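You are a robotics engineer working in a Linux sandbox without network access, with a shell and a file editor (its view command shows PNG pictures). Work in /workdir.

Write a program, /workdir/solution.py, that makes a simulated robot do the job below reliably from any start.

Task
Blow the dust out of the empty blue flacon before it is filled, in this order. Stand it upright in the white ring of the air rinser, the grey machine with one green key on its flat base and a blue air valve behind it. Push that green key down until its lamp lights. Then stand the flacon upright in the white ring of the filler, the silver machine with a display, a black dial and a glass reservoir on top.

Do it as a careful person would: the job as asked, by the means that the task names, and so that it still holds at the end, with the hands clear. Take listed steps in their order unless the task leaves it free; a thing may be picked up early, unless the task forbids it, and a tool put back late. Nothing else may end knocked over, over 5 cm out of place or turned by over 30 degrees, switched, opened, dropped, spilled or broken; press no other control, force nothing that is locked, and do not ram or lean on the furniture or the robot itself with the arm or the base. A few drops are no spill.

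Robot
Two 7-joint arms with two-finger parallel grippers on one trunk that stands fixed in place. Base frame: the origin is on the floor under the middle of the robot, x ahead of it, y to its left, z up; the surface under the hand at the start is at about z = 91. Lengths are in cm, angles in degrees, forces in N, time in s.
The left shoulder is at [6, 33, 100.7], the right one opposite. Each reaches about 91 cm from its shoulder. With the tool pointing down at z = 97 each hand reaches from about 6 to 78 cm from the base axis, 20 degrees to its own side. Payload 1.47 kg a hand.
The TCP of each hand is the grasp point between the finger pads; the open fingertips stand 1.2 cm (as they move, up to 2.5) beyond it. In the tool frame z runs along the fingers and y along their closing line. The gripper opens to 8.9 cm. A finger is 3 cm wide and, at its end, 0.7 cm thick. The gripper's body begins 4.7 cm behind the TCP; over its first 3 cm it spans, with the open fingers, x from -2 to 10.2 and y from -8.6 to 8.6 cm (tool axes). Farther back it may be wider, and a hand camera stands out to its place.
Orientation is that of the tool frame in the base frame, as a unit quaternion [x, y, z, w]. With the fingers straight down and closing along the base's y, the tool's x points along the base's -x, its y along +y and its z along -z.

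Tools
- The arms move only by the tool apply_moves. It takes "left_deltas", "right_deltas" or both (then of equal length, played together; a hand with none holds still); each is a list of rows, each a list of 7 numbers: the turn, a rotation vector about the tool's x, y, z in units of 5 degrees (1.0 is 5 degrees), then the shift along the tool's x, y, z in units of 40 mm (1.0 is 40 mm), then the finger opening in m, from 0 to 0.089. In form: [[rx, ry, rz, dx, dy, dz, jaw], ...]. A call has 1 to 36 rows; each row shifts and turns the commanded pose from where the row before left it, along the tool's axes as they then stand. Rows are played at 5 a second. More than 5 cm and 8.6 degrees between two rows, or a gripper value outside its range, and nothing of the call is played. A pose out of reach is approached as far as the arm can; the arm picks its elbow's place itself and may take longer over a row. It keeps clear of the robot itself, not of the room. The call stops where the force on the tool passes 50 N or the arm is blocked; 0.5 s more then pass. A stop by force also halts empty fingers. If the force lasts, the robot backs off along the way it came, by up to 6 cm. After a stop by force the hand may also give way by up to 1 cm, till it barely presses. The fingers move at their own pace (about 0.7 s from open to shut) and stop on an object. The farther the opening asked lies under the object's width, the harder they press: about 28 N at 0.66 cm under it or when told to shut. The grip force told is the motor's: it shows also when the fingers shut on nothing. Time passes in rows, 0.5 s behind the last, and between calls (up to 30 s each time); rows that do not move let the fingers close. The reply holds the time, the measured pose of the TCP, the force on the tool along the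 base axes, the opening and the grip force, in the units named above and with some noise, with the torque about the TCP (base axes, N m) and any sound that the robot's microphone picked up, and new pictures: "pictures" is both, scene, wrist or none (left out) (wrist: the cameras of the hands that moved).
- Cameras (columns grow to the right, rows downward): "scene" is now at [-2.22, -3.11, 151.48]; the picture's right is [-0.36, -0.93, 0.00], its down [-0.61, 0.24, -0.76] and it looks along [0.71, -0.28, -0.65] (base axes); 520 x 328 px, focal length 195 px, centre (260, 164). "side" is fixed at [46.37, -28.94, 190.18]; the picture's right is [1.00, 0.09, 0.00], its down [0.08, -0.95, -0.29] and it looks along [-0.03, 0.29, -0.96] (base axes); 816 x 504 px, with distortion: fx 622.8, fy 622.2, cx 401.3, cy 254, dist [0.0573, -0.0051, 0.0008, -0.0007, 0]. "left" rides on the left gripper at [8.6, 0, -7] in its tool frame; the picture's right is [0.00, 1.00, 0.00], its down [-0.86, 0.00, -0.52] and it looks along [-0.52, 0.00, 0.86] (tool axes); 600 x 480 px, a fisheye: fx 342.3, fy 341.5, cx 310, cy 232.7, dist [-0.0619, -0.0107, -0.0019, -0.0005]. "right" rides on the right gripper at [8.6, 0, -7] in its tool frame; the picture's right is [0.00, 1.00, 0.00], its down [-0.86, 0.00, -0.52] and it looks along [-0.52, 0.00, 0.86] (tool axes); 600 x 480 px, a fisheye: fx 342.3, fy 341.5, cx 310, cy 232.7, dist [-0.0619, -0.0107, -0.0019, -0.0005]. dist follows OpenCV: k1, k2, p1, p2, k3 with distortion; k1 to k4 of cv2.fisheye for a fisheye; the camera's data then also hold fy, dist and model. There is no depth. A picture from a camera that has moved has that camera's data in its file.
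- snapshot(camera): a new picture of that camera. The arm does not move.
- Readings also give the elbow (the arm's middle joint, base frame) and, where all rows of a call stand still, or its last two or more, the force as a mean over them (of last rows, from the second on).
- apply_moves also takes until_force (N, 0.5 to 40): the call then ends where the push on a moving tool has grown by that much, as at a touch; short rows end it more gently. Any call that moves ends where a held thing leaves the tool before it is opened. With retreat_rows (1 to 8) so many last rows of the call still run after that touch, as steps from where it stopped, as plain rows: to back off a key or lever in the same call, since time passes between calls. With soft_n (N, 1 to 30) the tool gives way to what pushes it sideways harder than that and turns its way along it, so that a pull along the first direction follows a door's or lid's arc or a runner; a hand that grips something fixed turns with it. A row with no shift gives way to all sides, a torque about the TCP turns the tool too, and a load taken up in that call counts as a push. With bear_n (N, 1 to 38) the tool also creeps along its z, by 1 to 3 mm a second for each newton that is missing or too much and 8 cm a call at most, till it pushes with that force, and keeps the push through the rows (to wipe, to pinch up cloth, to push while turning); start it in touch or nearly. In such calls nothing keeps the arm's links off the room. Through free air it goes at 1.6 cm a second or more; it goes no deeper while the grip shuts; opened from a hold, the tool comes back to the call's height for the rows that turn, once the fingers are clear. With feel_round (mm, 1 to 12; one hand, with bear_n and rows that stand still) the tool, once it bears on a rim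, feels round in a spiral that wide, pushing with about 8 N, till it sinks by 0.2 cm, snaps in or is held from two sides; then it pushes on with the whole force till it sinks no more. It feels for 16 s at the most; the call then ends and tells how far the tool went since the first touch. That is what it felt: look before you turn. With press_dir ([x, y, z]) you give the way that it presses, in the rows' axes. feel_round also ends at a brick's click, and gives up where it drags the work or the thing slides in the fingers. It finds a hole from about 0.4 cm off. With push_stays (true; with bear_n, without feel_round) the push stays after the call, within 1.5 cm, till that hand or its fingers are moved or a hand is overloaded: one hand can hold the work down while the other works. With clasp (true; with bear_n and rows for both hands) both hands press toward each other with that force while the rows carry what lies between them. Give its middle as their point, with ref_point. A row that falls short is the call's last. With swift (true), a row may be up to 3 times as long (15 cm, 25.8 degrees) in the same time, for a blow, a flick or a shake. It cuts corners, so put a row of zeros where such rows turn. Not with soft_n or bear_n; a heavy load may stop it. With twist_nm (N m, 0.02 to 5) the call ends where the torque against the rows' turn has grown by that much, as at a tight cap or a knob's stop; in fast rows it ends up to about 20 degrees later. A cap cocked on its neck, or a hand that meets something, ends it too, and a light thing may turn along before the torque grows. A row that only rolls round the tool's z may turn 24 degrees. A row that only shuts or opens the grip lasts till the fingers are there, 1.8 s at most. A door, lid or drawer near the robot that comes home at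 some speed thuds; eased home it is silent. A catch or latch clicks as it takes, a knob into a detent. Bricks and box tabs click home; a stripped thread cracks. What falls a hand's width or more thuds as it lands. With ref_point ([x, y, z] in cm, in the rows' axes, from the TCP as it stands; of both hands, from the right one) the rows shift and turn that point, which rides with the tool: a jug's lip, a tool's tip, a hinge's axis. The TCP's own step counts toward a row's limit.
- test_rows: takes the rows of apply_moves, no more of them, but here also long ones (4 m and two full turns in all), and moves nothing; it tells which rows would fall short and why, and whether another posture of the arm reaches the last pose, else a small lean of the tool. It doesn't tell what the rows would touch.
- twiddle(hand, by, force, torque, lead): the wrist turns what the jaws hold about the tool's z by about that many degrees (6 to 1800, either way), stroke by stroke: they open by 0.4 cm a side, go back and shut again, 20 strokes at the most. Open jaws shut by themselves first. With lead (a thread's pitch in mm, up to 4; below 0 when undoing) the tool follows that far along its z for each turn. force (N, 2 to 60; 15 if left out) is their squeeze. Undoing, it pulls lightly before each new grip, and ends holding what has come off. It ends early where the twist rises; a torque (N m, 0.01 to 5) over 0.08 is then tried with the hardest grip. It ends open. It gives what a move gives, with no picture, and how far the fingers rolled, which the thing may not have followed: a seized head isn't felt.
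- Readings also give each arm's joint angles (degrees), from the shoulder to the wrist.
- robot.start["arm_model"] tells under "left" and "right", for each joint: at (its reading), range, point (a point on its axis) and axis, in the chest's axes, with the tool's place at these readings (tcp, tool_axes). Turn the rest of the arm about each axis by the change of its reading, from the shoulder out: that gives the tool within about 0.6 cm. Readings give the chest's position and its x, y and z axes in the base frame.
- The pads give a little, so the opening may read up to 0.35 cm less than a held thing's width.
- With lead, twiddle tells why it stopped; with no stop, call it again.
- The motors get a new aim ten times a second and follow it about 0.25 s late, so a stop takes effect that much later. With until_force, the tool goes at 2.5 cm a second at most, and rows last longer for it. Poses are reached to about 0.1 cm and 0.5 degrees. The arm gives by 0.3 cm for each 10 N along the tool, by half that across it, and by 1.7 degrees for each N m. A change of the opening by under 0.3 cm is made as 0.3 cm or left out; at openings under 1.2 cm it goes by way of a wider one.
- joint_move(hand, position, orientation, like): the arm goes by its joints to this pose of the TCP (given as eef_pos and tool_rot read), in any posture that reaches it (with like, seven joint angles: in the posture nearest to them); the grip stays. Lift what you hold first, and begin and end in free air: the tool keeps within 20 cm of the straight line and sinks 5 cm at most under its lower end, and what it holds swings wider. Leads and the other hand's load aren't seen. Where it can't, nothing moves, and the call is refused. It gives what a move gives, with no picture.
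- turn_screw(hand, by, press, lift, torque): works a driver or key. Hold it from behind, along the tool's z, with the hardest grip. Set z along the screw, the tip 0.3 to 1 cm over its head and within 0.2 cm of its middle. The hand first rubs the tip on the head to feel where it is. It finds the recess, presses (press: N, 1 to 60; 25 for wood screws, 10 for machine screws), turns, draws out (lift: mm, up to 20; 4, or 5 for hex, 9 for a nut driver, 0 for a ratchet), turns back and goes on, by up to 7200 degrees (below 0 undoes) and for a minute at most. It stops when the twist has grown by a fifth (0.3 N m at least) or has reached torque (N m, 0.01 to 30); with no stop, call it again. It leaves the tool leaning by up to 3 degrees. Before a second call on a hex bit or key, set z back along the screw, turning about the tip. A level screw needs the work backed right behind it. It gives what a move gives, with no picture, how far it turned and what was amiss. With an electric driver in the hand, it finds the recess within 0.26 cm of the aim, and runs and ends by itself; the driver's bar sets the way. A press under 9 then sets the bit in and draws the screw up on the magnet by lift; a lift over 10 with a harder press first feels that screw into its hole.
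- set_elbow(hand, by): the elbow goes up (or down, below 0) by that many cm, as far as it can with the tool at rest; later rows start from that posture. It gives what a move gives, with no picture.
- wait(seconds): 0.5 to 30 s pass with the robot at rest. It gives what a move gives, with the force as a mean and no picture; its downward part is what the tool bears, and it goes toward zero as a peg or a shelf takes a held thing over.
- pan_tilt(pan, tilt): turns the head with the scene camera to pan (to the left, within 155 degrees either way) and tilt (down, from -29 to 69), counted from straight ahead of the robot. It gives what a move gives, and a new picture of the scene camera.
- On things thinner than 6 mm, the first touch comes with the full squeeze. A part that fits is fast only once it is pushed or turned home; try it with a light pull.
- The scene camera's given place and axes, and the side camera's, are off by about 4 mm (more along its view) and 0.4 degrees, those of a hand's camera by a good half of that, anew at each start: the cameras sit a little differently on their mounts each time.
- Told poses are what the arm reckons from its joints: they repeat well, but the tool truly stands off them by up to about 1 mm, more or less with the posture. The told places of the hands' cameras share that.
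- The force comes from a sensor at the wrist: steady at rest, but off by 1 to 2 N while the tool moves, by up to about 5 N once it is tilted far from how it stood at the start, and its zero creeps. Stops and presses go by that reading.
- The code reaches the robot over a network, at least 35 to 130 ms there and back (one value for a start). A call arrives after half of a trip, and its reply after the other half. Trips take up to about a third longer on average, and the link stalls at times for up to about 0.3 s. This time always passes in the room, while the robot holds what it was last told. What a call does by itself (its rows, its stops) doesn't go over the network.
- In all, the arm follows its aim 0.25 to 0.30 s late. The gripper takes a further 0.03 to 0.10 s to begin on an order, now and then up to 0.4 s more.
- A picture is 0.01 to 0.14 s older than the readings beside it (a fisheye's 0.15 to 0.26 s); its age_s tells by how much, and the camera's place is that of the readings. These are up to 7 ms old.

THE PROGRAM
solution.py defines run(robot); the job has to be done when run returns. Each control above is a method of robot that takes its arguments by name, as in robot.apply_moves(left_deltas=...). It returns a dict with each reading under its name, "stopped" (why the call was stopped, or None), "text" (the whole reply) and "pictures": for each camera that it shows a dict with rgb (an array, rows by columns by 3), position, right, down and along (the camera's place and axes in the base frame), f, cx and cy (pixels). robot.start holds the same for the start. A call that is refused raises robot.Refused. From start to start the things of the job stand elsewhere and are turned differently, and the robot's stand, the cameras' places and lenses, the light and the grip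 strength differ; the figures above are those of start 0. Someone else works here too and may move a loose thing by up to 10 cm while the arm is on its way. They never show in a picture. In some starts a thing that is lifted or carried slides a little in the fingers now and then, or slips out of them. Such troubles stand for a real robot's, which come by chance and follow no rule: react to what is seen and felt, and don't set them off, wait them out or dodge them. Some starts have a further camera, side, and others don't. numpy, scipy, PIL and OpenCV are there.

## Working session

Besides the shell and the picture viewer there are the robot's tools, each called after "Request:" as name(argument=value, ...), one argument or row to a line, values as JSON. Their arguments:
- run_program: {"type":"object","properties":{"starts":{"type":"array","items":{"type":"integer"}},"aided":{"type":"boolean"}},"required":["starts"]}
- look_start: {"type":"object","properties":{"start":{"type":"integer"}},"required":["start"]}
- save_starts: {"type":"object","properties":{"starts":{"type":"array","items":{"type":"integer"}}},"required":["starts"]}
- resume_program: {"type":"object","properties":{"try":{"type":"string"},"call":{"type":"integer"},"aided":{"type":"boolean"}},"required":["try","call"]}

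Start 0 reads:
time_s: 0.0
left_eef_pos: [34.96, 17.7, 120.28]
left_tool_rot: [0.0, 1.0, 0.001, 0.0]
left_ft_force: [0.0, 0.0, 0.0]
left_torque: [0.0, 0.0, 0.0]
left_opening: 8.88
left_finger_force: 0.0
left_joint angles: [43.5, -23.3, -10.5, 99.7, -4.3, 103.2, -147.2]
left_elbow: [1.71, 38.4, 129.7]
right_eef_pos: [30.48, -9.89, 128.8]
right_tool_rot: [0.001, 1.0, 0.002, 0.001]
right_ft_force: [0.0, 0.0, 0.0]
right_torque: [0.0, 0.0, 0.0]
right_opening: 8.88
right_finger_force: 0.1
right_joint angles: [38.3, -11.3, 3.8, 73.2, 0.9, 117.9, -137.4]
right_elbow: [5.3, -33.1, 130.49]
chest position: [0.0, 0.02, 100.7]
chest axes: [[1.0, 0.0, 0.0], [0.0, 1.0, 0.0], [0.0, 0.0, 1.0]]
head pan, tilt: [-21.2, 40.5]
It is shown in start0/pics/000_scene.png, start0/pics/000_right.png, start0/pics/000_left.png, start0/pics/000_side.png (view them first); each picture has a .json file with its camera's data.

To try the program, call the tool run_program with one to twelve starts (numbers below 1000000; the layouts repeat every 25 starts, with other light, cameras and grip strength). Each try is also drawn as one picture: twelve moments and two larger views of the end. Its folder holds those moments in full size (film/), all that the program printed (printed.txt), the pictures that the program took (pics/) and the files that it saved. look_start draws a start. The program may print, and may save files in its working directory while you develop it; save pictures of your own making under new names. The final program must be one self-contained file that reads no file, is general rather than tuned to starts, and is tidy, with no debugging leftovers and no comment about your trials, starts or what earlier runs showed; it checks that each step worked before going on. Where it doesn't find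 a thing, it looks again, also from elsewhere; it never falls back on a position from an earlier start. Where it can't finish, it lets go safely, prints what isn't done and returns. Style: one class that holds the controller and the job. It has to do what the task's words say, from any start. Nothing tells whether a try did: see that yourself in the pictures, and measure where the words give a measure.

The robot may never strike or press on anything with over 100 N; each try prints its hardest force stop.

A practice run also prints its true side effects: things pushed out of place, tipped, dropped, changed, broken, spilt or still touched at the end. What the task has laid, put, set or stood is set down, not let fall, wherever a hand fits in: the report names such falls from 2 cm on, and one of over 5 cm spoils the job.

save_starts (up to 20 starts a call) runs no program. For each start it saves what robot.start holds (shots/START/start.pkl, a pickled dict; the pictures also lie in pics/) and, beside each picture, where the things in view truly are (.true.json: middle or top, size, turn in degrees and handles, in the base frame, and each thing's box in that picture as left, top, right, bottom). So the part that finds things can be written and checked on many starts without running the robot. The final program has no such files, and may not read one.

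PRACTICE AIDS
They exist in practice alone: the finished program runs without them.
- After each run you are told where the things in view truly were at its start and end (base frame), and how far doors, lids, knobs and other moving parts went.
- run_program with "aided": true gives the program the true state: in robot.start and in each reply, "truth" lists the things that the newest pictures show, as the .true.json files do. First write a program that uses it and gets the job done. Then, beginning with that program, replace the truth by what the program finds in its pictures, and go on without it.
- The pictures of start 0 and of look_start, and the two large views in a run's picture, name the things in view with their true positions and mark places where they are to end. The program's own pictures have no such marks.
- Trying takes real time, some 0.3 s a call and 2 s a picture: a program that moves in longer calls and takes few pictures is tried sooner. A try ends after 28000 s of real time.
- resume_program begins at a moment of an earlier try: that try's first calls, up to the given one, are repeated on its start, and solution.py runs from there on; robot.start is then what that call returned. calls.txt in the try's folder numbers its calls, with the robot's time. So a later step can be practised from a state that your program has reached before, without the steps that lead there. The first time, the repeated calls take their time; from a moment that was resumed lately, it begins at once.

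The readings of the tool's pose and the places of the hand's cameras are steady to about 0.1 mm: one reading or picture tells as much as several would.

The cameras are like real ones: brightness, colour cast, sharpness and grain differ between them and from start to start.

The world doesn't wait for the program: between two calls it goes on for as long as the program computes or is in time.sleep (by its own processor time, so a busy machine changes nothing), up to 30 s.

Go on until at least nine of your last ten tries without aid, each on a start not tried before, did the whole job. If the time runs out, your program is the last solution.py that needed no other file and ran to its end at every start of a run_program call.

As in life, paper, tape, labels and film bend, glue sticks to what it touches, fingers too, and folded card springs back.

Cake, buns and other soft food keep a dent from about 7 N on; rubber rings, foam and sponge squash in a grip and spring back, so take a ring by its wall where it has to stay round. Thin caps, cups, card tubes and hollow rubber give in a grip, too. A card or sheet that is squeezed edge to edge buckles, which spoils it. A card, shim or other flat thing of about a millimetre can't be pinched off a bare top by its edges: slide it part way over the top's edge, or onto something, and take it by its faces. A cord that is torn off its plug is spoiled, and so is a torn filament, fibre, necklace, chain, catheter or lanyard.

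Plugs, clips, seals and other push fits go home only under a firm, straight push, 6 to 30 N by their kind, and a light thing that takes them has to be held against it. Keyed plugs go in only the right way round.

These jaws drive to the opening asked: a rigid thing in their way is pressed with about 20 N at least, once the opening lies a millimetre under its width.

```bash
cd /workdir; ls -laR . | head -50; cat start0/pics/*.json; nproc; free -g; python3 -c "import cv2, scipy, numpy; print(cv2.__version__, scipy.__version__, numpy.__version__)"
```

```text
.:
total 16
drwxr-xr-x  4 agent agent 4096 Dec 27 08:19 .
drwxr-xr-x 22 root  root  4096 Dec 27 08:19 ..
drwxr-xr-x  2 agent agent 4096 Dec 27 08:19 pics
drwxr-xr-x  3 agent agent 4096 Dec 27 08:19 start0

./pics:
total 8
drwxr-xr-x 2 agent agent 4096 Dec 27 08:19 .
drwxr-xr-x 4 agent agent 4096 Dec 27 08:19 ..

./start0:
total 12
drwxr-xr-x 3 agent agent 4096 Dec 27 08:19 .
drwxr-xr-x 4 agent agent 4096 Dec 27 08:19 ..
drwxr-xr-x 2 agent agent 4096 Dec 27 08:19 pics

./start0/pics:
total 1688
drwxr-xr-x 2 agent agent   4096 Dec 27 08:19 .
drwxr-xr-x 3 agent agent   4096 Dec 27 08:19 ..
-rw-r--r-- 1 agent agent    271 Jan  1  1970 000_left.json
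-rw-r--r-- 1 agent agent 404112 Jan  1  1970 000_left.png
-rw-r--r-- 1 agent agent    271 Jan  1  1970 000_right.json
-rw-r--r-- 1 agent agent 395958 Jan  1  1970 000_right.png
-rw-r--r-- 1 agent agent    197 Jan  1  1970 000_scene.json
-rw-r--r-- 1 agent agent 282919 Jan  1  1970 000_scene.png
-rw-r--r-- 1 agent agent    274 Jan  1  1970 000_side.json
-rw-r--r-- 1 agent agent 611050 Jan  1  1970 000_side.png
{"position": [26.34, 17.74, 127.29], "right": [-0.0008, 1.0, 0.001], "down": [0.8563, 0.0002, 0.5164], "along": [0.5164, 0.0013, -0.8563], "f": 342.3, "cx": 310.0, "cy": 232.7, "fy": 341.5, "dist": [-0.0619, -0.0107, -0.0019, -0.0005], "model": "fisheye", "age_s": 0.174}{"position": [21.93, -9.91, 135.8], "right": [0.0014, 1.0, 0.0034], "down": [0.8551, -0.0029, 0.5185], "along": [0.5185, 0.0021, -0.8551], "f": 342.3, "cx": 310.0, "cy": 232.7, "fy": 341.5, "dist": [-0.0619, -0.0107, -0.0019, -0.0005], "model": "fisheye", "age_s": 0.206}{"position": [-2.22, -3.11, 151.48], "right": [-0.3623, -0.9321, 0.0], "down": [-0.6052, 0.2353, -0.7605], "along": [0.7088, -0.2755, -0.6494], "f": 195.3, "cx": 260.0, "cy": 164.0, "age_s": 0.112}{"position": [46.37, -28.94, 190.18], "right": [0.9962, 0.0871, 0.0], "down": [0.0832, -0.9522, -0.294], "along": [-0.0256, 0.2929, -0.9558], "f": 622.8, "cx": 401.3, "cy": 254.0, "fy": 622.2, "dist": [0.0573, -0.0051, 0.0008, -0.0007, 0], "model": "radial", "age_s": 0.095}2
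               total        used        free      shared  buff/cache   available
Mem:               3           0           3           0           0           3
Swap:              0           0           0
4.12.0 1.16.1 2.3.5
```

View /workdir/start0/pics/000_scene.png

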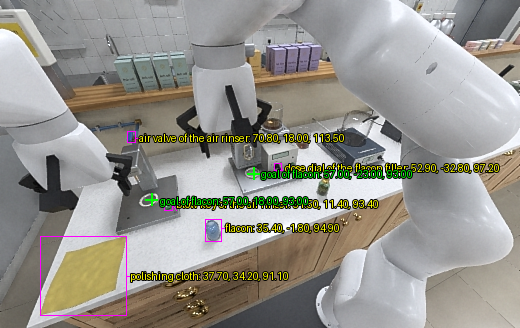

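View /workdir/start0/pics/000_right.png

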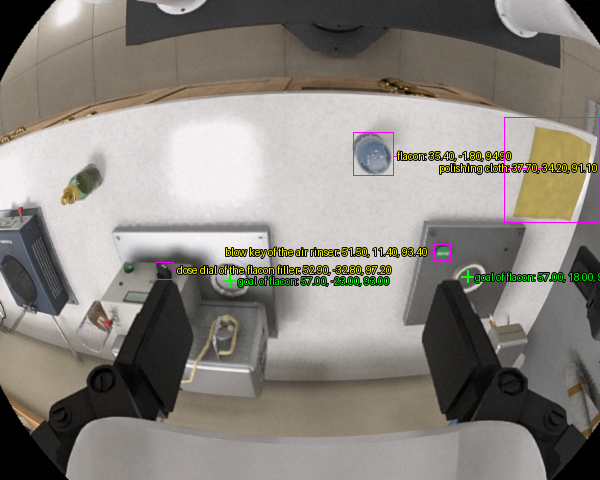

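View /workdir/start0/pics/000_left.png

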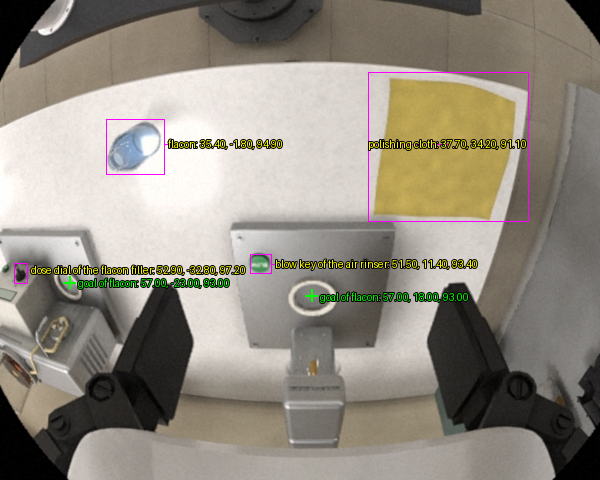

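View /workdir/start0/pics/000_side.png

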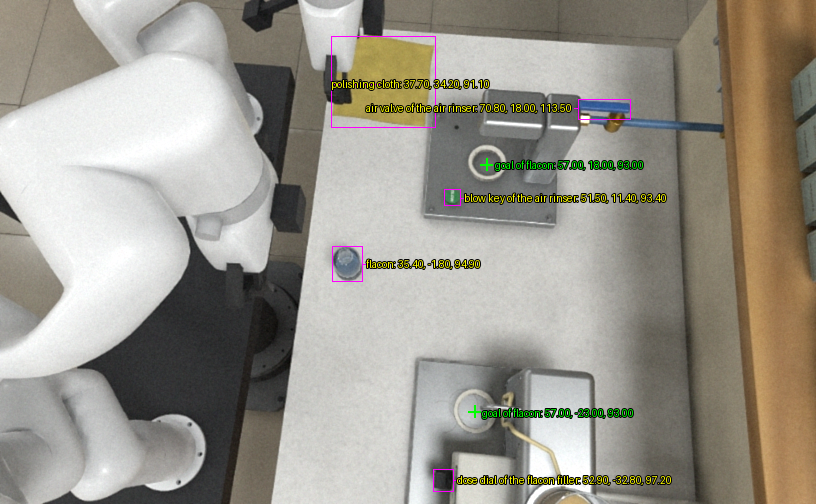

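Request:
save_starts(
  starts=[0,1,2,3,4,5,6,7,8,9,10,11,12,13,14,15,16,17,18,19],
)

```text
shots/0: start.pkl, pics/000_scene.true.json, pics/000_right.true.json, pics/000_left.true.json, pics/000_side.true.json
shots/1: start.pkl, pics/000_scene.true.json, pics/000_right.true.json, pics/000_left.true.json, pics/000_side.true.json
shots/2: start.pkl, pics/000_scene.true.json, pics/000_right.true.json, pics/000_left.true.json, pics/000_side.true.json
shots/3: start.pkl, pics/000_scene.true.json, pics/000_right.true.json, pics/000_left.true.json, pics/000_side.true.json
shots/4: start.pkl, pics/000_scene.true.json, pics/000_right.true.json, pics/000_left.true.json, pics/000_side.true.json
shots/5: start.pkl, pics/000_scene.true.json, pics/000_right.true.json, pics/000_left.true.json, pics/000_side.true.json
shots/6: start.pkl, pics/000_scene.true.json, pics/000_right.true.json, pics/000_left.true.json, pics/000_side.true.json
shots/7: start.pkl, pics/000_scene.true.json, pics/000_right.true.json, pics/000_left.true.json, pics/000_side.true.json
shots/8: start.pkl, pics/000_scene.true.json, pics/000_right.true.json, pics/000_left.true.json, pics/000_side.true.json
shots/9: start.pkl, pics/000_scene.true.json, pics/000_right.true.json, pics/000_left.true.json, pics/000_side.true.json
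shots/10: start.pkl, pics/000_scene.true.json, pics/000_right.true.json, pics/000_left.true.json, pics/000_side.true.json
shots/11: start.pkl, pics/000_scene.true.json, pics/000_right.true.json, pics/000_left.true.json, pics/000_side.true.json
shots/12: start.pkl, pics/000_scene.true.json, pics/000_right.true.json, pics/000_left.true.json, pics/000_side.true.json
shots/13: start.pkl, pics/000_scene.true.json, pics/000_right.true.json, pics/000_left.true.json, pics/000_side.true.json
shots/14: start.pkl, pics/000_scene.true.json, pics/000_right.true.json, pics/000_left.true.json, pics/000_side.true.json
shots/15: start.pkl, pics/000_scene.true.json, pics/000_right.true.json, pics/000_left.true.json, pics/000_side.true.json
shots/16: start.pkl, pics/000_scene.true.json, pics/000_right.true.json, pics/000_left.true.json, pics/000_side.true.json
shots/17: start.pkl, pics/000_scene.true.json, pics/000_right.true.json, pics/000_left.true.json, pics/000_side.true.json
shots/18: start.pkl, pics/000_scene.true.json, pics/000_right.true.json, pics/000_left.true.json, pics/000_side.true.json
shots/19: start.pkl, pics/000_scene.true.json, pics/000_right.true.json, pics/000_left.true.json, pics/000_side.true.json
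```

```bash
cd /workdir; ls shots/0 shots/0/pics shots/1/pics; cat shots/0/pics/*.true.json; python3 -c "
import pickle
d=pickle.load(open('shots/0/start.pkl','rb'))
for k,v in d.items():
    if k=='pictures':
        for c,p in v.items(): print(c,{a:(b if a!='rgb' else b.shape) for a,b in p.items()})
    else: print(k,v)
"
```

```text
shots/0:
pics
start.pkl

shots/0/pics:
000_left.json
000_left.png
000_left.true.json
000_right.json
000_right.png
000_right.true.json
000_scene.json
000_scene.png
000_scene.true.json
000_side.json
000_side.png
000_side.true.json

shots/1/pics:
000_left.json
000_left.png
000_left.true.json
000_right.json
000_right.png
000_right.true.json
000_scene.json
000_scene.png
000_scene.true.json
000_side.json
000_side.png
000_side.true.json
{"time_s": 0.0, "things": [{"name": "flacon", "centre": [35.4, -1.8, 94.9], "size": [4.4, 4.4, 7.8], "yaw": -24.0, "tilt": 0, "foot_top_z": [91.0, 98.8], "box": [106, 119, 164, 174]}, {"name": "air rinser nest", "top": [57.0, 18.0, 93.0], "size": [4.9, 4.9], "yaw": -90.0}, {"name": "blow key of the air rinser", "centre": [51.5, 11.4, 93.4], "handles": [[51.5, 11.4, 93.8]], "moves": "slides", "axis": [0.0, 0.0, -1.0], "now": -0.0, "shut_open": [0.0, 0.3], "box": [250, 254, 271, 273]}, {"name": "filler nest", "top": [57.0, -23.0, 93.0], "size": [4.9, 4.9], "yaw": -90.0}, {"name": "polishing cloth", "centre": [37.7, 34.2, 91.1], "corners": [[29.3, 26.1, 91.2], [46.0, 25.4, 91.1], [46.6, 42.1, 91.2], [29.9, 42.8, 91.1]], "top_z": 91.2, "own_corners": [[46.0, 25.4, 91.1], [46.6, 42.1, 91.2], [29.9, 42.8, 91.1], [29.3, 26.1, 91.2]], "lies_open": 1.0, "box": [368, 72, 528, 221]}, {"name": "air valve of the air rinser", "centre": [70.8, 18.0, 113.5], "handles": [[69.3, 18.0, 113.7]], "moves": "turns", "axis": [0.0, 0.0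, 1.0], "pivot": [73.0, 18.0, 111.3], "now": 90.0, "shut_open": [0.0, 90.0]}, {"name": "dose dial of the flacon filler", "centre": [52.9, -32.8, 97.2], "handles": [[52.2, -32.8, 97.2]], "moves": "turns", "axis": [1.0, 0.0, 0.0], "pivot": [54.0, -32.8, 97.2], "now": 0.0, "shut_open": [0.0, 120.0], "box": [14, 263, 27, 283]}]}{"time_s": 0.0, "things": [{"name": "flacon", "centre": [35.4, -1.8, 94.9], "size": [4.4, 4.4, 7.8], "yaw": -24.0, "tilt": 0, "foot_top_z": [91.0, 98.8], "box": [353, 132, 393, 175]}, {"name": "air rinser nest", "top": [57.0, 18.0, 93.0], "size": [4.9, 4.9], "yaw": -90.0}, {"name": "blow key of the air rinser", "centre": [51.5, 11.4, 93.4], "handles": [[51.5, 11.4, 93.8]], "moves": "slides", "axis": [0.0, 0.0, -1.0], "now": -0.0, "shut_open": [0.0, 0.3], "box": [434, 244, 450, 260]}, {"name": "filler nest", "top": [57.0, -23.0, 93.0], "size": [4.9, 4.9], "yaw": -90.0}, {"name": "polishing cloth", "centre": [37.7, 34.2, 91.1], "corners": [[29.3, 26.1, 91.2], [46.0, 25.4, 91.1], [46.6, 42.1, 91.2], [29.9, 42.8, 91.1]], "top_z": 91.2, "own_corners": [[46.0, 25.4, 91.1], [46.6, 42.1, 91.2], [29.9, 42.8, 91.1], [29.3, 26.1, 91.2]], "lies_open": 1.0, "box": [504, 117, 599, 222]}, {"name": "air valve of the air rinser", "centre": [70.8, 18.0, 113.5], "handles": [[69.3, 18.0, 113.7]], "moves": "turns", "axis": [0.0, 0.0, 1.0], "pivot": [73.0, 18.0, 111.3], "now": 90.0, "shut_open": [0.0, 90.0]}, {"name": "dose dial of the flacon filler", "centre": [52.9, -32.8, 97.2], "handles": [[52.2, -32.8, 97.2]], "moves": "turns", "axis": [1.0, 0.0, 0.0], "pivot": [54.0, -32.8, 97.2], "now": 0.0, "shut_open": [0.0, 120.0], "box": [155, 262, 173, 279]}]}{"time_s": 0.0, "things": [{"name": "flacon", "centre": [35.4, -1.8, 94.9], "size": [4.4, 4.4, 7.8], "yaw": -24.0, "tilt":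 0, "foot_top_z": [91.0, 98.8], "box": [205, 219, 221, 241]}, {"name": "air rinser nest", "top": [57.0, 18.0, 93.0], "size": [4.9, 4.9], "yaw": -90.0}, {"name": "blow key of the air rinser", "centre": [51.5, 11.4, 93.4], "handles": [[51.5, 11.4, 93.8]], "moves": "slides", "axis": [0.0, 0.0, -1.0], "now": -0.0, "shut_open": [0.0, 0.3], "box": [164, 203, 172, 210]}, {"name": "filler nest", "top": [57.0, -23.0, 93.0], "size": [4.9, 4.9], "yaw": -90.0}, {"name": "polishing cloth", "centre": [37.7, 34.2, 91.1], "corners": [[29.3, 26.1, 91.2], [46.0, 25.4, 91.1], [46.6, 42.1, 91.2], [29.9, 42.8, 91.1]], "top_z": 91.2, "own_corners": [[46.0, 25.4, 91.1], [46.6, 42.1, 91.2], [29.9, 42.8, 91.1], [29.3, 26.1, 91.2]], "lies_open": 1.0, "box": [40, 236, 126, 315]}, {"name": "air valve of the air rinser", "centre": [70.8, 18.0, 113.5], "handles": [[69.3, 18.0, 113.7]], "moves": "turns", "axis": [0.0, 0.0, 1.0], "pivot": [73.0, 18.0, 111.3], "now": 90.0, "shut_open": [0.0, 90.0], "box": [127, 131, 135, 142]}, {"name": "dose dial of the flacon filler", "centre": [52.9, -32.8, 97.2], "handles": [[52.2, -32.8, 97.2]], "moves": "turns", "axis": [1.0, 0.0, 0.0], "pivot": [54.0, -32.8, 97.2], "now": 0.0, "shut_open": [0.0, 120.0], "box": [274, 163, 281, 170]}]}{"time_s": 0.0, "things": [{"name": "flacon", "centre": [35.4, -1.8, 94.9], "size": [4.4, 4.4, 7.8], "yaw": -24.0, "tilt": 0, "foot_top_z": [91.0, 98.8], "box": [332, 246, 362, 281]}, {"name": "air rinser nest", "top": [57.0, 18.0, 93.0], "size": [4.9, 4.9], "yaw": -90.0}, {"name": "blow key of the air rinser", "centre": [51.5, 11.4, 93.4], "handles": [[51.5, 11.4, 93.8]], "moves": "slides", "axis": [0.0, 0.0, -1.0], "now": -0.0, "shut_open": [0.0, 0.3], "box": [444, 189, 460, 205]}, {"name": "filler nest", "top": [57.0, -23.0, 93.0],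 "size": [4.9, 4.9], "yaw": -90.0}, {"name": "polishing cloth", "centre": [37.7, 34.2, 91.1], "corners": [[29.3, 26.1, 91.2], [46.0, 25.4, 91.1], [46.6, 42.1, 91.2], [29.9, 42.8, 91.1]], "top_z": 91.2, "own_corners": [[46.0, 25.4, 91.1], [46.6, 42.1, 91.2], [29.9, 42.8, 91.1], [29.3, 26.1, 91.2]], "lies_open": 1.0, "box": [331, 36, 435, 127]}, {"name": "air valve of the air rinser", "centre": [70.8, 18.0, 113.5], "handles": [[69.3, 18.0, 113.7]], "moves": "turns", "axis": [0.0, 0.0, 1.0], "pivot": [73.0, 18.0, 111.3], "now": 90.0, "shut_open": [0.0, 90.0], "box": [578, 99, 630, 119]}, {"name": "dose dial of the flacon filler", "centre": [52.9, -32.8, 97.2], "handles": [[52.2, -32.8, 97.2]], "moves": "turns", "axis": [1.0, 0.0, 0.0], "pivot": [54.0, -32.8, 97.2], "now": 0.0, "shut_open": [0.0, 120.0], "box": [433, 469, 453, 491]}]}stopped None
text time_s: 0.0
left_eef_pos: [34.96, 17.7, 120.28]
left_tool_rot: [0.0, 1.0, 0.001, 0.0]
left_ft_force: [0.0, 0.0, 0.0]
left_torque: [0.0, 0.0, 0.0]
left_opening: 8.88
left_finger_force: 0.0
left_joint angles: [43.5, -23.3, -10.5, 99.7, -4.3, 103.2, -147.2]
left_elbow: [1.71, 38.4, 129.7]
right_eef_pos: [30.48, -9.89, 128.8]
right_tool_rot: [0.001, 1.0, 0.002, 0.001]
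right_ft_force: [0.0, 0.0, 0.0]
right_torque: [0.0, 0.0, 0.0]
right_opening: 8.88
right_finger_force: 0.1
right_joint angles: [38.3, -11.3, 3.8, 73.2, 0.9, 117.9, -137.4]
right_elbow: [5.3, -33.1, 130.49]
chest position: [0.0, 0.02, 100.7]
chest axes: [[1.0, 0.0, 0.0], [0.0, 1.0, 0.0], [0.0, 0.0, 1.0]]
head pan, tilt: [-21.2, 40.5]
time_s 0.0
left_eef_pos [34.96, 17.7, 120.28]
left_tool_rot [0.0, 1.0, 0.001, 0.0]
left_ft_force [0.0, 0.0, 0.0]
left_torque [0.0, 0.0, 0.0]
left_opening 8.88
left_finger_force 0.0
left_joint angles [43.5, -23.3, -10.5, 99.7, -4.3, 103.2, -147.2]
left_elbow [1.71, 38.4, 129.7]
right_eef_pos [30.48, -9.89, 128.8]
right_tool_rot [0.001, 1.0, 0.002, 0.001]
right_ft_force [0.0, 0.0, 0.0]
right_torque [0.0, 0.0, 0.0]
right_opening 8.88
right_finger_force 0.1
right_joint angles [38.3, -11.3, 3.8, 73.2, 0.9, 117.9, -137.4]
right_elbow [5.3, -33.1, 130.49]
chest position [0.0, 0.02, 100.7]
chest axes [[1.0, 0.0, 0.0], [0.0, 1.0, 0.0], [0.0, 0.0, 1.0]]
head pan, tilt [-21.2, 40.5]
scene {'position': array([ -2.22,  -3.11, 151.48]), 'right': array([-0.3623, -0.9321,  0.    ]), 'down': array([-0.6052,  0.2353, -0.7605]), 'along': array([ 0.7088, -0.2755, -0.6494]), 'f': 195.3, 'cx': 260.0, 'cy': 164.0, 'age_s': 0.112, 'rgb': (328, 520, 3)}
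right {'position': array([ 21.93,  -9.91, 135.8 ]), 'right': array([0.0014, 1.    , 0.0034]), 'down': array([ 0.8551, -0.0029,  0.5185]), 'along': array([ 0.5185,  0.0021, -0.8551]), 'f': 342.3, 'cx': 310.0, 'cy': 232.7, 'fy': 341.5, 'dist': array([-0.0619, -0.0107, -0.0019, -0.0005]), 'model': 'fisheye', 'age_s': 0.206, 'rgb': (480, 600, 3)}
left {'position': array([ 26.34,  17.74, 127.29]), 'right': array([-8.e-04,  1.e+00,  1.e-03]), 'down': array([8.563e-01, 2.000e-04, 5.164e-01]), 'along': array([ 0.5164,  0.0013, -0.8563]), 'f': 342.3, 'cx': 310.0, 'cy': 232.7, 'fy': 341.5, 'dist': array([-0.0619, -0.0107, -0.0019, -0.0005]), 'model': 'fisheye', 'age_s': 0.174, 'rgb': (480, 600, 3)}
side {'position': array([ 46.37, -28.94, 190.18]), 'right': array([0.9962, 0.0871, 0.    ]), 'down': array([ 0.0832, -0.9522, -0.294 ]), 'along': array([-0.0256,  0.2929, -0.9558]), 'f': 622.8, 'cx': 401.3, 'cy': 254.0, 'fy': 622.2, 'dist': array([ 0.0573, -0.0051,  0.0008, -0.0007,  0.    ]), 'model': 'radial', 'age_s': 0.095, 'rgb': (504, 816, 3)}
arm_model {'left': {'at': [43.45, -23.26, -10.55, 99.73, -4.32, 103.2, -147.2], 'range': [[-175.0, 175.0], [-116.0, 118.0], [-175.0, 175.0], [-3.0, 181.0], [-175.0, 175.0], [-95.0, 178.0], [-175.0, 175.0]], 'point': [[6.0, 33.0, 0.0], [6.0, 33.0, 0.0], [-2.4, 40.96, 26.92], [1.71, 38.39, 28.96], [28.58, 21.77, 44.27], [28.58, 21.77, 44.27], [34.97, 17.67, 34.56]], 'axis': [[0.0, 0.0, -1.0], [0.6877, 0.7259, 0.0], [0.2866, -0.2715, -0.9188], [0.554, 0.8294, -0.0723], [-0.8188, 0.5271, -0.2273], [0.5411, 0.841, 0.001], [0.0003, -0.0014, 1.0]], 'slides': [False, False, False, False, False, False, False], 'tcp': [34.97, 17.7, 19.58], 'tool_axes': [[-1.0, -0.0006, 0.0003], [-0.0006, 1.0, 0.0014], [-0.0003, 0.0014, -1.0]]}, 'right': {'at': [38.35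, -11.31, 3.79, 73.19, 0.93, 117.88, -137.41], 'range': [[-175.0, 175.0], [-116.0, 118.0], [-175.0, 175.0], [-3.0, 181.0], [-175.0, 175.0], [-95.0, 178.0], [-175.0, 175.0]], 'point': [[6.0, -33.0, 0.0], [6.0, -33.0, 0.0], [1.49, -36.57, 28.73], [5.31, -33.11, 29.76], [24.83, -15.09, 52.73], [24.83, -15.09, 52.73], [30.45, -9.92, 43.06]], 'axis': [[0.0, 0.0, 1.0], [-0.6204, 0.7843, 0.0], [-0.1539, -0.1217, 0.9806], [-0.6699, 0.7424, -0.013], [0.6508, 0.5955, 0.471], [-0.6756, 0.7373, 0.0014], [0.0019, 0.0036, -1.0]], 'slides': [False, False, False, False, False, False, False], 'tcp': [30.47, -9.87, 28.08], 'tool_axes': [[-1.0, 0.0016, -0.0018], [0.0016, 1.0, 0.0036], [0.0019, 0.0036, -1.0]]}}
```

Request:
save_starts(
  starts=[20,21,22,23,24],
)

```text
shots/20: start.pkl, pics/000_scene.true.json, pics/000_right.true.json, pics/000_left.true.json, pics/000_side.true.json
shots/21: start.pkl, pics/000_scene.true.json, pics/000_right.true.json, pics/000_left.true.json, pics/000_side.true.json
shots/22: start.pkl, pics/000_scene.true.json, pics/000_right.true.json, pics/000_left.true.json, pics/000_side.true.json
shots/23: start.pkl, pics/000_scene.true.json, pics/000_right.true.json, pics/000_left.true.json, pics/000_side.true.json
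shots/24: start.pkl, pics/000_scene.true.json, pics/000_right.true.json, pics/000_left.true.json, pics/000_side.true.json
```

```bash
cd /workdir; cat > summ.py <<'E'
import pickle, json, glob
import numpy as np
for s in range(25):
    d=pickle.load(open(f'shots/{s}/start.pkl','rb'))
    T={}
    for f in glob.glob(f'shots/{s}/pics/*.true.json'):
        for t in json.load(open(f))['things']: T[t['name']]=t
    g=lambda n,k: T.get(n,{}).get(k)
    print(s, list(d['pictures']), 'L',d['left_eef_pos'],d['left_tool_rot'],'R',d['right_eef_pos'],d['right_tool_rot'],'chest',d['chest position'],d['head pan, tilt'])
    print('   fl',g('flacon','centre'),g('flacon','size'),g('flacon','tilt'),'rin',g('air rinser nest','top'),g('air rinser nest','size'),g('air rinser nest','yaw'),'key',g('blow key of the air rinser','centre'),'fil',g('filler nest','top'),g('filler nest','size'),g('filler nest','yaw'), 'valve',g('air valve of the air rinser','now'),g('air valve of the air rinser','centre'), 'dial', g('dose dial of the flacon filler','centre'))
    print('   ',[ (n,T[n].get('centre')) for n in T if n not in('flacon','air rinser nest','blow key of the air rinser','filler nest','air valve of the air rinser','dose dial of the flacon filler')])
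E
python3 summ.py
```

```text
0 ['scene', 'right', 'left', 'side'] L [34.96, 17.7, 120.28] [0.0, 1.0, 0.001, 0.0] R [30.48, -9.89, 128.8] [0.001, 1.0, 0.002, 0.001] chest [0.0, 0.02, 100.7] [-21.2, 40.5]
   fl [35.4, -1.8, 94.9] [4.4, 4.4, 7.8] 0 rin [57.0, 18.0, 93.0] [4.9, 4.9] -90.0 key [51.5, 11.4, 93.4] fil [57.0, -23.0, 93.0] [4.9, 4.9] -90.0 valve 90.0 [70.8, 18.0, 113.5] dial [52.9, -32.8, 97.2]
    [('polishing cloth', [37.7, 34.2, 91.1])]
1 ['scene', 'right', 'left', 'side'] L [35.86, 15.67, 120.77] [0.0, 1.0, 0.0, 0.0] R [34.31, -18.86, 125.64] [0.0, 1.0, 0.0, 0.0] chest [0.01, 0.01, 100.72] [5.0, 41.3]
   fl [51.4, -9.4, 94.9] [4.4, 4.4, 7.8] 0 rin [57.0, 13.0, 93.0] [4.9, 4.9] -90.0 key [51.5, 6.4, 93.4] fil [57.0, -28.0, 93.0] [4.9, 4.9] -90.0 valve 90.0 [70.8, 13.0, 113.5] dial [52.9, -37.8, 97.2]
    [('polishing cloth', [37.7, 29.2, 91.1]), ('power switch of the flacon filler', [56.6, -46.0, 105.9]), ('fill key of the flacon filler', [53.6, -45.5, 95.8])]
2 ['scene', 'right', 'left', 'side'] L [34.2, 19.14, 123.15] [-0.001, 1.0, 0.0, 0.0] R [37.92, -9.74, 119.41] [0.0, 1.0, 0.001, 0.0] chest [-0.0, -0.01, 100.7] [-6.9, 52.1]
   fl [59.8, -0.3, 94.9] [4.4, 4.4, 7.8] 0 rin [72.0, 23.0, 93.0] [4.9, 4.9] -90.0 key [66.5, 16.4, 93.4] fil [72.0, -18.0, 93.0] [4.9, 4.9] -90.0 valve None None dial [67.9, -27.8, 97.2]
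    [('polishing cloth', [52.7, 39.3, 91.1]), ('power switch of the flacon filler', [71.6, -36.0, 105.9])]
3 ['scene', 'right', 'left', 'side'] L [34.54, 18.41, 127.46] [0.0, 1.0, 0.0, 0.0] R [31.17, -7.36, 126.74] [0.0, 1.0, 0.001, 0.0] chest [0.02, -0.01, 100.7] [13.2, 42.7]
   fl [37.8, -14.0, 94.9] [4.4, 4.4, 7.8] 0 rin [62.0, 23.0, 93.0] [4.9, 4.9] -90.0 key [56.5, 16.4, 93.4] fil [62.0, -18.0, 93.0] [4.9, 4.9] -90.0 valve 90.0 [75.8, 23.0, 113.5] dial [57.9, -27.8, 97.2]
    [('polishing cloth', [42.7, 39.2, 91.1])]
4 ['scene', 'right', 'left', 'side'] L [29.15, 13.35, 128.68] [-0.001, 1.0, -0.001, 0.0] R [37.31, -11.83, 122.43] [-0.001, 1.0, 0.0, 0.0] chest [0.01, 0.01, 100.7] [-5.5, 42.3]
   fl [43.0, -43.6, 94.9] [4.4, 4.4, 7.8] 0 rin [62.0, 23.0, 93.0] [4.9, 4.9] -90.0 key [56.5, 16.4, 93.4] fil [62.0, -18.0, 93.0] [4.9, 4.9] -90.0 valve None None dial [57.9, -27.8, 97.2]
    [('power switch of the flacon filler', [61.6, -36.0, 105.9]), ('spray head', [43.0, -43.6, 99.4]), ('fill key of the flacon filler', [58.6, -35.5, 95.8])]
5 ['scene', 'right', 'left', 'side'] L [27.86, 15.76, 129.46] [0.0, 1.0, 0.0, 0.0] R [30.86, -8.51, 124.48] [0.0, 1.0, 0.0, -0.001] chest [-0.0, -0.03, 100.72] [12.3, 42.1]
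   fl [52.3, 4.8, 94.9] [4.4, 4.4, 7.8] 0 rin [77.0, 18.0, 93.0] [4.9, 4.9] -90.0 key [71.5, 11.4, 93.4] fil [77.0, -23.0, 93.0] [4.9, 4.9] -90.0 valve None None dial None
    []
6 ['scene', 'right', 'left', 'side'] L [33.28, 20.71, 121.91] [-0.001, 1.0, 0.0, 0.0] R [38.35, -7.99, 119.24] [-0.001, 1.0, 0.0, 0.0] chest [-0.0, 0.02, 100.69] [1.2, 47.0]
   fl [65.6, 5.0, 94.9] [4.4, 4.4, 7.8] 0 rin [62.0, 23.0, 93.0] [4.9, 4.9] -90.0 key [56.5, 16.4, 93.4] fil [62.0, -18.0, 93.0] [4.9, 4.9] -90.0 valve 90.0 [75.8, 23.0, 113.5] dial [57.9, -27.8, 97.2]
    [('polishing cloth', [42.7, 39.3, 91.1]), ('power switch of the flacon filler', [61.6, -36.0, 105.9]), ('fill key of the flacon filler', [58.6, -35.5, 95.8])]
7 ['scene', 'right', 'left', 'side'] L [36.46, 14.15, 125.4] [0.0, 1.0, 0.0, 0.0] R [33.49, -20.28, 122.93] [-0.001, 1.0, 0.0, 0.0] chest [0.0, 0.01, 100.7] [5.3, 45.5]
   fl [49.7, -8.7, 94.9] [4.4, 4.4, 7.8] 0 rin [67.0, 8.0, 93.0] [4.9, 4.9] -90.0 key [61.5, 1.4, 93.4] fil [67.0, -33.0, 93.0] [4.9, 4.9] -90.0 valve None None dial None
    [('polishing cloth', [47.7, 24.3, 91.1])]
8 ['scene', 'right', 'left', 'side'] L [28.41, 14.66, 128.24] [0.0, 1.0, 0.0, 0.0] R [36.02, -15.4, 121.3] [0.0, 1.0, 0.0, 0.0] chest [-0.01, 0.01, 100.7] [-13.0, 52.6]
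   fl [45.5, -17.6, 94.9] [4.4, 4.4, 7.8] 0 rin [62.0, 23.0, 93.0] [4.9, 4.9] -90.0 key [56.5, 16.4, 93.4] fil [62.0, -18.0, 93.0] [4.9, 4.9] -90.0 valve None None dial [57.9, -27.8, 97.2]
    [('power switch of the flacon filler', [61.6, -36.0, 105.9]), ('fill key of the flacon filler', [58.6, -35.5, 95.8])]
9 ['scene', 'right', 'left', 'side'] L [33.0, 20.94, 120.79] [0.0, 1.0, 0.001, 0.001] R [30.62, -9.53, 128.9] [0.0, 1.0, 0.0, 0.0] chest [0.0, 0.01, 100.7] [12.8, 55.0]
   fl [37.0, 16.9, 94.9] [4.4, 4.4, 7.8] 0 rin [57.0, 18.0, 93.0] [4.9, 4.9] -90.0 key [51.5, 11.4, 93.4] fil [57.0, -23.0, 93.0] [4.9, 4.9] -90.0 valve 90.0 [70.8, 18.0, 113.5] dial None
    [('polishing cloth', [37.7, 34.3, 91.1])]
10 ['scene', 'right', 'left', 'side'] L [29.02, 13.52, 129.27] [0.0, 1.0, 0.0, 0.0] R [36.75, -13.39, 119.03] [-0.001, 1.0, 0.0, 0.0] chest [0.01, -0.0, 100.68] [12.6, 49.8]
   fl [46.0, -3.6, 94.9] [4.4, 4.4, 7.8] 0 rin [67.0, 18.0, 93.0] [4.9, 4.9] -90.0 key [61.5, 11.4, 93.4] fil [67.0, -23.0, 93.0] [4.9, 4.9] -90.0 valve None None dial [62.9, -32.8, 97.2]
    [('power switch of the flacon filler', [66.6, -41.0, 105.9]), ('fill key of the flacon filler', [63.6, -40.5, 95.8])]
11 ['scene', 'right', 'left', 'side'] L [33.84, 19.74, 123.63] [0.0, 1.0, -0.001, -0.001] R [31.13, -7.64, 125.92] [-0.001, 1.0, 0.0, 0.0] chest [-0.0, 0.0, 100.7] [12.4, 41.2]
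   fl [44.3, 13.3, 94.9] [4.4, 4.4, 7.8] 0 rin [67.0, 18.0, 93.0] [4.9, 4.9] -90.0 key [61.5, 11.4, 93.4] fil [67.0, -23.0, 93.0] [4.9, 4.9] -90.0 valve None None dial None
    [('polishing cloth', [47.7, 34.3, 91.1])]
12 ['scene', 'right', 'left', 'side'] L [37.23, 12.23, 121.35] [-0.002, 1.0, 0.001, -0.001] R [40.01, -23.26, 121.45] [0.0, 1.0, 0.0, 0.0] chest [-0.01, 0.0, 100.7] [0.8, 59.0]
   fl [34.1, -36.5, 94.9] [4.4, 4.4, 7.8] 0 rin [52.0, 18.0, 93.0] [4.9, 4.9] -90.0 key [46.5, 11.4, 93.4] fil [52.0, -23.0, 93.0] [4.9, 4.9] -90.0 valve 90.0 [65.8, 18.0, 113.5] dial [47.9, -32.8, 97.2]
    [('power switch of the flacon filler', [51.6, -41.0, 105.9]), ('fill key of the flacon filler', [48.6, -40.5, 95.8]), ('polishing cloth', [32.7, 34.3, 91.1]), ('top left bottling bench drawer', [47.7, 13.6, 78.7])]
13 ['scene', 'right', 'left', 'side'] L [35.5, 16.48, 119.13] [0.0, 1.0, 0.0, 0.0] R [35.28, -17.07, 119.34] [-0.002, 1.0, 0.0, 0.002] chest [0.01, 0.01, 100.7] [-9.3, 55.2]
   fl [45.2, -31.5, 94.9] [4.4, 4.4, 7.8] 0 rin [62.0, 18.0, 93.0] [4.9, 4.9] -90.0 key [56.5, 11.4, 93.4] fil [62.0, -23.0, 93.0] [4.9, 4.9] -90.0 valve 90.0 [75.8, 18.0, 113.5] dial [57.9, -32.8, 97.2]
    [('polishing cloth', [42.7, 34.3, 91.1]), ('power switch of the flacon filler', [61.6, -41.0, 105.9]), ('fill key of the flacon filler', [58.6, -40.5, 95.8])]
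14 ['scene', 'right', 'left', 'side'] L [35.9, 15.63, 119.08] [0.0, 1.0, 0.0, 0.0] R [36.64, -13.72, 118.94] [-0.001, 1.0, 0.0, -0.001] chest [0.0, 0.0, 100.71] [-11.6, 47.2]
   fl [48.0, -49.0, 94.9] [4.4, 4.4, 7.8] 0 rin [67.0, 18.0, 93.0] [4.9, 4.9] -90.0 key [61.5, 11.4, 93.4] fil [67.0, -23.0, 93.0] [4.9, 4.9] -90.0 valve None None dial [62.9, -32.8, 97.2]
    [('polishing cloth', [47.7, 34.2, 91.1]), ('spray head', [48.0, -49.0, 99.4]), ('power switch of the flacon filler', [66.6, -41.0, 105.9]), ('fill key of the flacon filler', [63.6, -40.5, 95.8])]
15 ['scene', 'right', 'left', 'side'] L [27.71, 16.03, 128.26] [0.0, 1.0, 0.0, 0.0] R [30.63, -9.18, 126.44] [0.0, 1.0, 0.002, 0.0] chest [0.0, -0.01, 100.71] [-8.8, 41.5]
   fl [43.0, -15.9, 94.9] [4.4, 4.4, 7.8] 0 rin [57.0, 28.0, 93.0] [4.9, 4.9] -90.0 key [51.5, 21.4, 93.4] fil [57.0, -13.0, 93.0] [4.9, 4.9] -90.0 valve None None dial [52.9, -22.8, 97.2]
    [('power switch of the flacon filler', [56.6, -31.0, 105.9]), ('fill key of the flacon filler', [53.6, -30.5, 95.8])]
16 ['scene', 'right', 'left', 'side'] L [25.18, 19.83, 127.23] [0.0, 1.0, 0.0, 0.001] R [31.8, -3.94, 116.8] [0.0, 1.0, 0.0, 0.0] chest [-0.0, -0.01, 100.68] [-5.9, 40.3]
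   fl [38.0, -29.6, 94.9] [4.4, 4.4, 7.8] 0 rin [57.0, 28.0, 93.0] [4.9, 4.9] -90.0 key [51.5, 21.4, 93.4] fil [57.0, -13.0, 93.0] [4.9, 4.9] -90.0 valve None None dial [52.9, -22.8, 97.2]
    [('spray head', [38.0, -29.6, 99.4]), ('power switch of the flacon filler', [56.6, -31.0, 105.9]), ('fill key of the flacon filler', [53.6, -30.5, 95.8])]
17 ['scene', 'right', 'left', 'side'] L [34.58, 18.41, 121.7] [-0.001, 1.0, 0.0, 0.0] R [36.0, -15.4, 122.83] [-0.001, 1.0, 0.0, 0.0] chest [0.01, -0.01, 100.68] [4.0, 41.5]
   fl [48.0, -39.5, 94.9] [4.4, 4.4, 7.8] 0 rin [67.0, 18.0, 93.0] [4.9, 4.9] -90.0 key [61.5, 11.4, 93.4] fil [67.0, -23.0, 93.0] [4.9, 4.9] -90.0 valve None None dial [62.9, -32.8, 97.2]
    [('spray head', [48.0, -39.5, 99.4]), ('polishing cloth', [47.7, 34.3, 91.1]), ('power switch of the flacon filler', [66.6, -41.0, 105.9])]
18 ['scene', 'right', 'left', 'side'] L [36.24, 14.72, 121.6] [0.001, 1.0, 0.001, -0.001] R [30.27, -10.42, 125.84] [-0.002, 1.0, -0.001, 0.0] chest [-0.01, 0.02, 100.69] [11.8, 46.8]
   fl [54.3, -2.0, 94.9] [4.4, 4.4, 7.8] 0 rin [67.0, 18.0, 93.0] [4.9, 4.9] -90.0 key [61.5, 11.4, 93.4] fil [67.0, -23.0, 93.0] [4.9, 4.9] -90.0 valve None None dial None
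    [('polishing cloth', [47.7, 34.2, 91.1])]
19 ['scene', 'right', 'left', 'side'] L [40.57, 22.2, 121.71] [0.0, 1.0, 0.0, 0.0] R [31.32, -6.93, 124.97] [0.0, 1.0, 0.0, 0.0] chest [-0.01, 0.01, 100.69] [-6.0, 57.2]
   fl [39.5, -14.9, 94.9] [4.4, 4.4, 7.8] 0 rin [52.0, 23.0, 93.0] [4.9, 4.9] -90.0 key [46.5, 16.4, 93.4] fil [52.0, -18.0, 93.0] [4.9, 4.9] -90.0 valve 90.0 [65.8, 23.0, 113.5] dial [47.9, -27.8, 97.2]
    [('polishing cloth', [32.7, 39.2, 91.1]), ('power switch of the flacon filler', [51.6, -36.0, 105.9]), ('top left bottling bench drawer', [47.7, 18.6, 78.7]), ('fill key of the flacon filler', [48.6, -35.5, 95.8])]
20 ['scene', 'right', 'left', 'side'] L [35.57, 16.41, 119.93] [-0.001, 1.0, 0.0, 0.001] R [30.39, -10.17, 126.05] [0.0, 1.0, 0.0, 0.0] chest [0.0, -0.0, 100.71] [-13.2, 53.6]
   fl [31.2, -12.2, 94.9] [4.4, 4.4, 7.8] 0 rin [57.0, 23.0, 93.0] [4.9, 4.9] -90.0 key [51.5, 16.4, 93.4] fil [57.0, -18.0, 93.0] [4.9, 4.9] -90.0 valve 90.0 [70.8, 23.0, 113.5] dial [52.9, -27.8, 97.2]
    [('polishing cloth', [37.7, 39.3, 91.1]), ('power switch of the flacon filler', [56.6, -36.0, 105.9]), ('top left bottling bench drawer', [52.7, 18.6, 78.7])]
21 ['scene', 'right', 'left', 'side'] L [34.32, 18.88, 120.36] [0.0, 1.0, 0.001, 0.0] R [37.3, -11.79, 123.1] [-0.001, 1.0, -0.001, -0.002] chest [0.0, 0.01, 100.7] [8.1, 38.9]
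   fl [48.9, -8.8, 94.9] [4.4, 4.4, 7.8] 0 rin [62.0, 23.0, 93.0] [4.9, 4.9] -90.0 key [56.5, 16.4, 93.4] fil [62.0, -18.0, 93.0] [4.9, 4.9] -90.0 valve 90.0 [75.8, 23.0, 113.5] dial [57.9, -27.8, 97.2]
    [('polishing cloth', [42.7, 39.2, 91.1]), ('power switch of the flacon filler', [61.6, -36.0, 105.9]), ('fill key of the flacon filler', [58.6, -35.5, 95.8])]
22 ['scene', 'right', 'left', 'side'] L [33.69, 19.99, 125.66] [-0.001, 1.0, 0.0, 0.0] R [37.69, -10.52, 120.35] [-0.001, 1.0, 0.0, 0.0] chest [0.02, -0.0, 100.7] [8.7, 45.7]
   fl [52.5, -4.5, 94.9] [4.4, 4.4, 7.8] 0 rin [67.0, 18.0, 93.0] [4.9, 4.9] -90.0 key [61.5, 11.4, 93.4] fil [67.0, -23.0, 93.0] [4.9, 4.9] -90.0 valve None None dial [62.9, -32.8, 97.2]
    [('polishing cloth', [47.7, 34.2, 91.1]), ('power switch of the flacon filler', [66.6, -41.0, 105.9]), ('spray head', [48.0, -48.4, 99.4])]
23 ['scene', 'right', 'left', 'side'] L [34.05, 19.35, 119.98] [0.0, 1.0, 0.001, 0.0] R [29.39, -12.85, 127.47] [0.001, 1.0, 0.0, 0.0] chest [0.0, 0.0, 100.69] [2.7, 27.6]
   fl [55.6, 8.0, 94.9] [4.4, 4.4, 7.8] 0 rin [77.0, 18.0, 93.0] [4.9, 4.9] -90.0 key [71.5, 11.4, 93.4] fil [77.0, -23.0, 93.0] [4.9, 4.9] -90.0 valve None None dial None
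    [('polishing cloth', [57.7, 34.2, 91.1])]
24 ['scene', 'right', 'left', 'side'] L [35.97, 15.53, 124.17] [-0.001, 1.0, 0.0, 0.0] R [35.67, -16.12, 124.58] [0.0, 1.0, 0.0, 0.0] chest [-0.01, 0.02, 100.68] [-18.0, 54.4]
   fl [66.6, -8.3, 94.9] [4.4, 4.4, 7.8] 0 rin [62.0, 18.0, 93.0] [4.9, 4.9] -90.0 key [56.5, 11.4, 93.4] fil [62.0, -23.0, 93.0] [4.9, 4.9] -90.0 valve 90.0 [75.8, 18.0, 113.5] dial [57.9, -32.8, 97.2]
    [('polishing cloth', [42.7, 34.3, 91.1]), ('power switch of the flacon filler', [61.6, -41.0, 105.9]), ('fill key of the flacon filler', [58.6, -40.5, 95.8])]
```

```bash
cd /workdir; mkdir -p v; cat > mont.py <<'E'
import pickle, sys, cv2, numpy as np
cam=sys.argv[1]; a,b=int(sys.argv[2]),int(sys.argv[3]); cols=int(sys.argv[4])
ims=[]
for s in range(a,b):
    d=pickle.load(open(f'shots/{s}/start.pkl','rb'))
    if cam not in d['pictures']: continue
    im=np.ascontiguousarray(d['pictures'][cam]['rgb'][:,:,::-1])
    cv2.putText(im,str(s),(5,25),0,0.9,(0,0,255),2)
    ims.append(im)
H=max(i.shape[0] for i in ims);W=max(i.shape[1] for i in ims)
ims=[np.pad(i,((0,H-i.shape[0]),(0,W-i.shape[1]),(0,0))) for i in ims]
while len(ims)%cols: ims.append(np.zeros_like(ims[0]))
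cv2.imwrite(f'v/m_{cam}_{a}.png',np.vstack([np.hstack(ims[i:i+cols]) for i in range(0,len(ims),cols)]))
E
python3 mont.py scene 0 12 3; python3 mont.py scene 12 25 3; python3 mont.py left 0 9 3; python3 mont.py right 0 9 3
```

```text
(no output)
```

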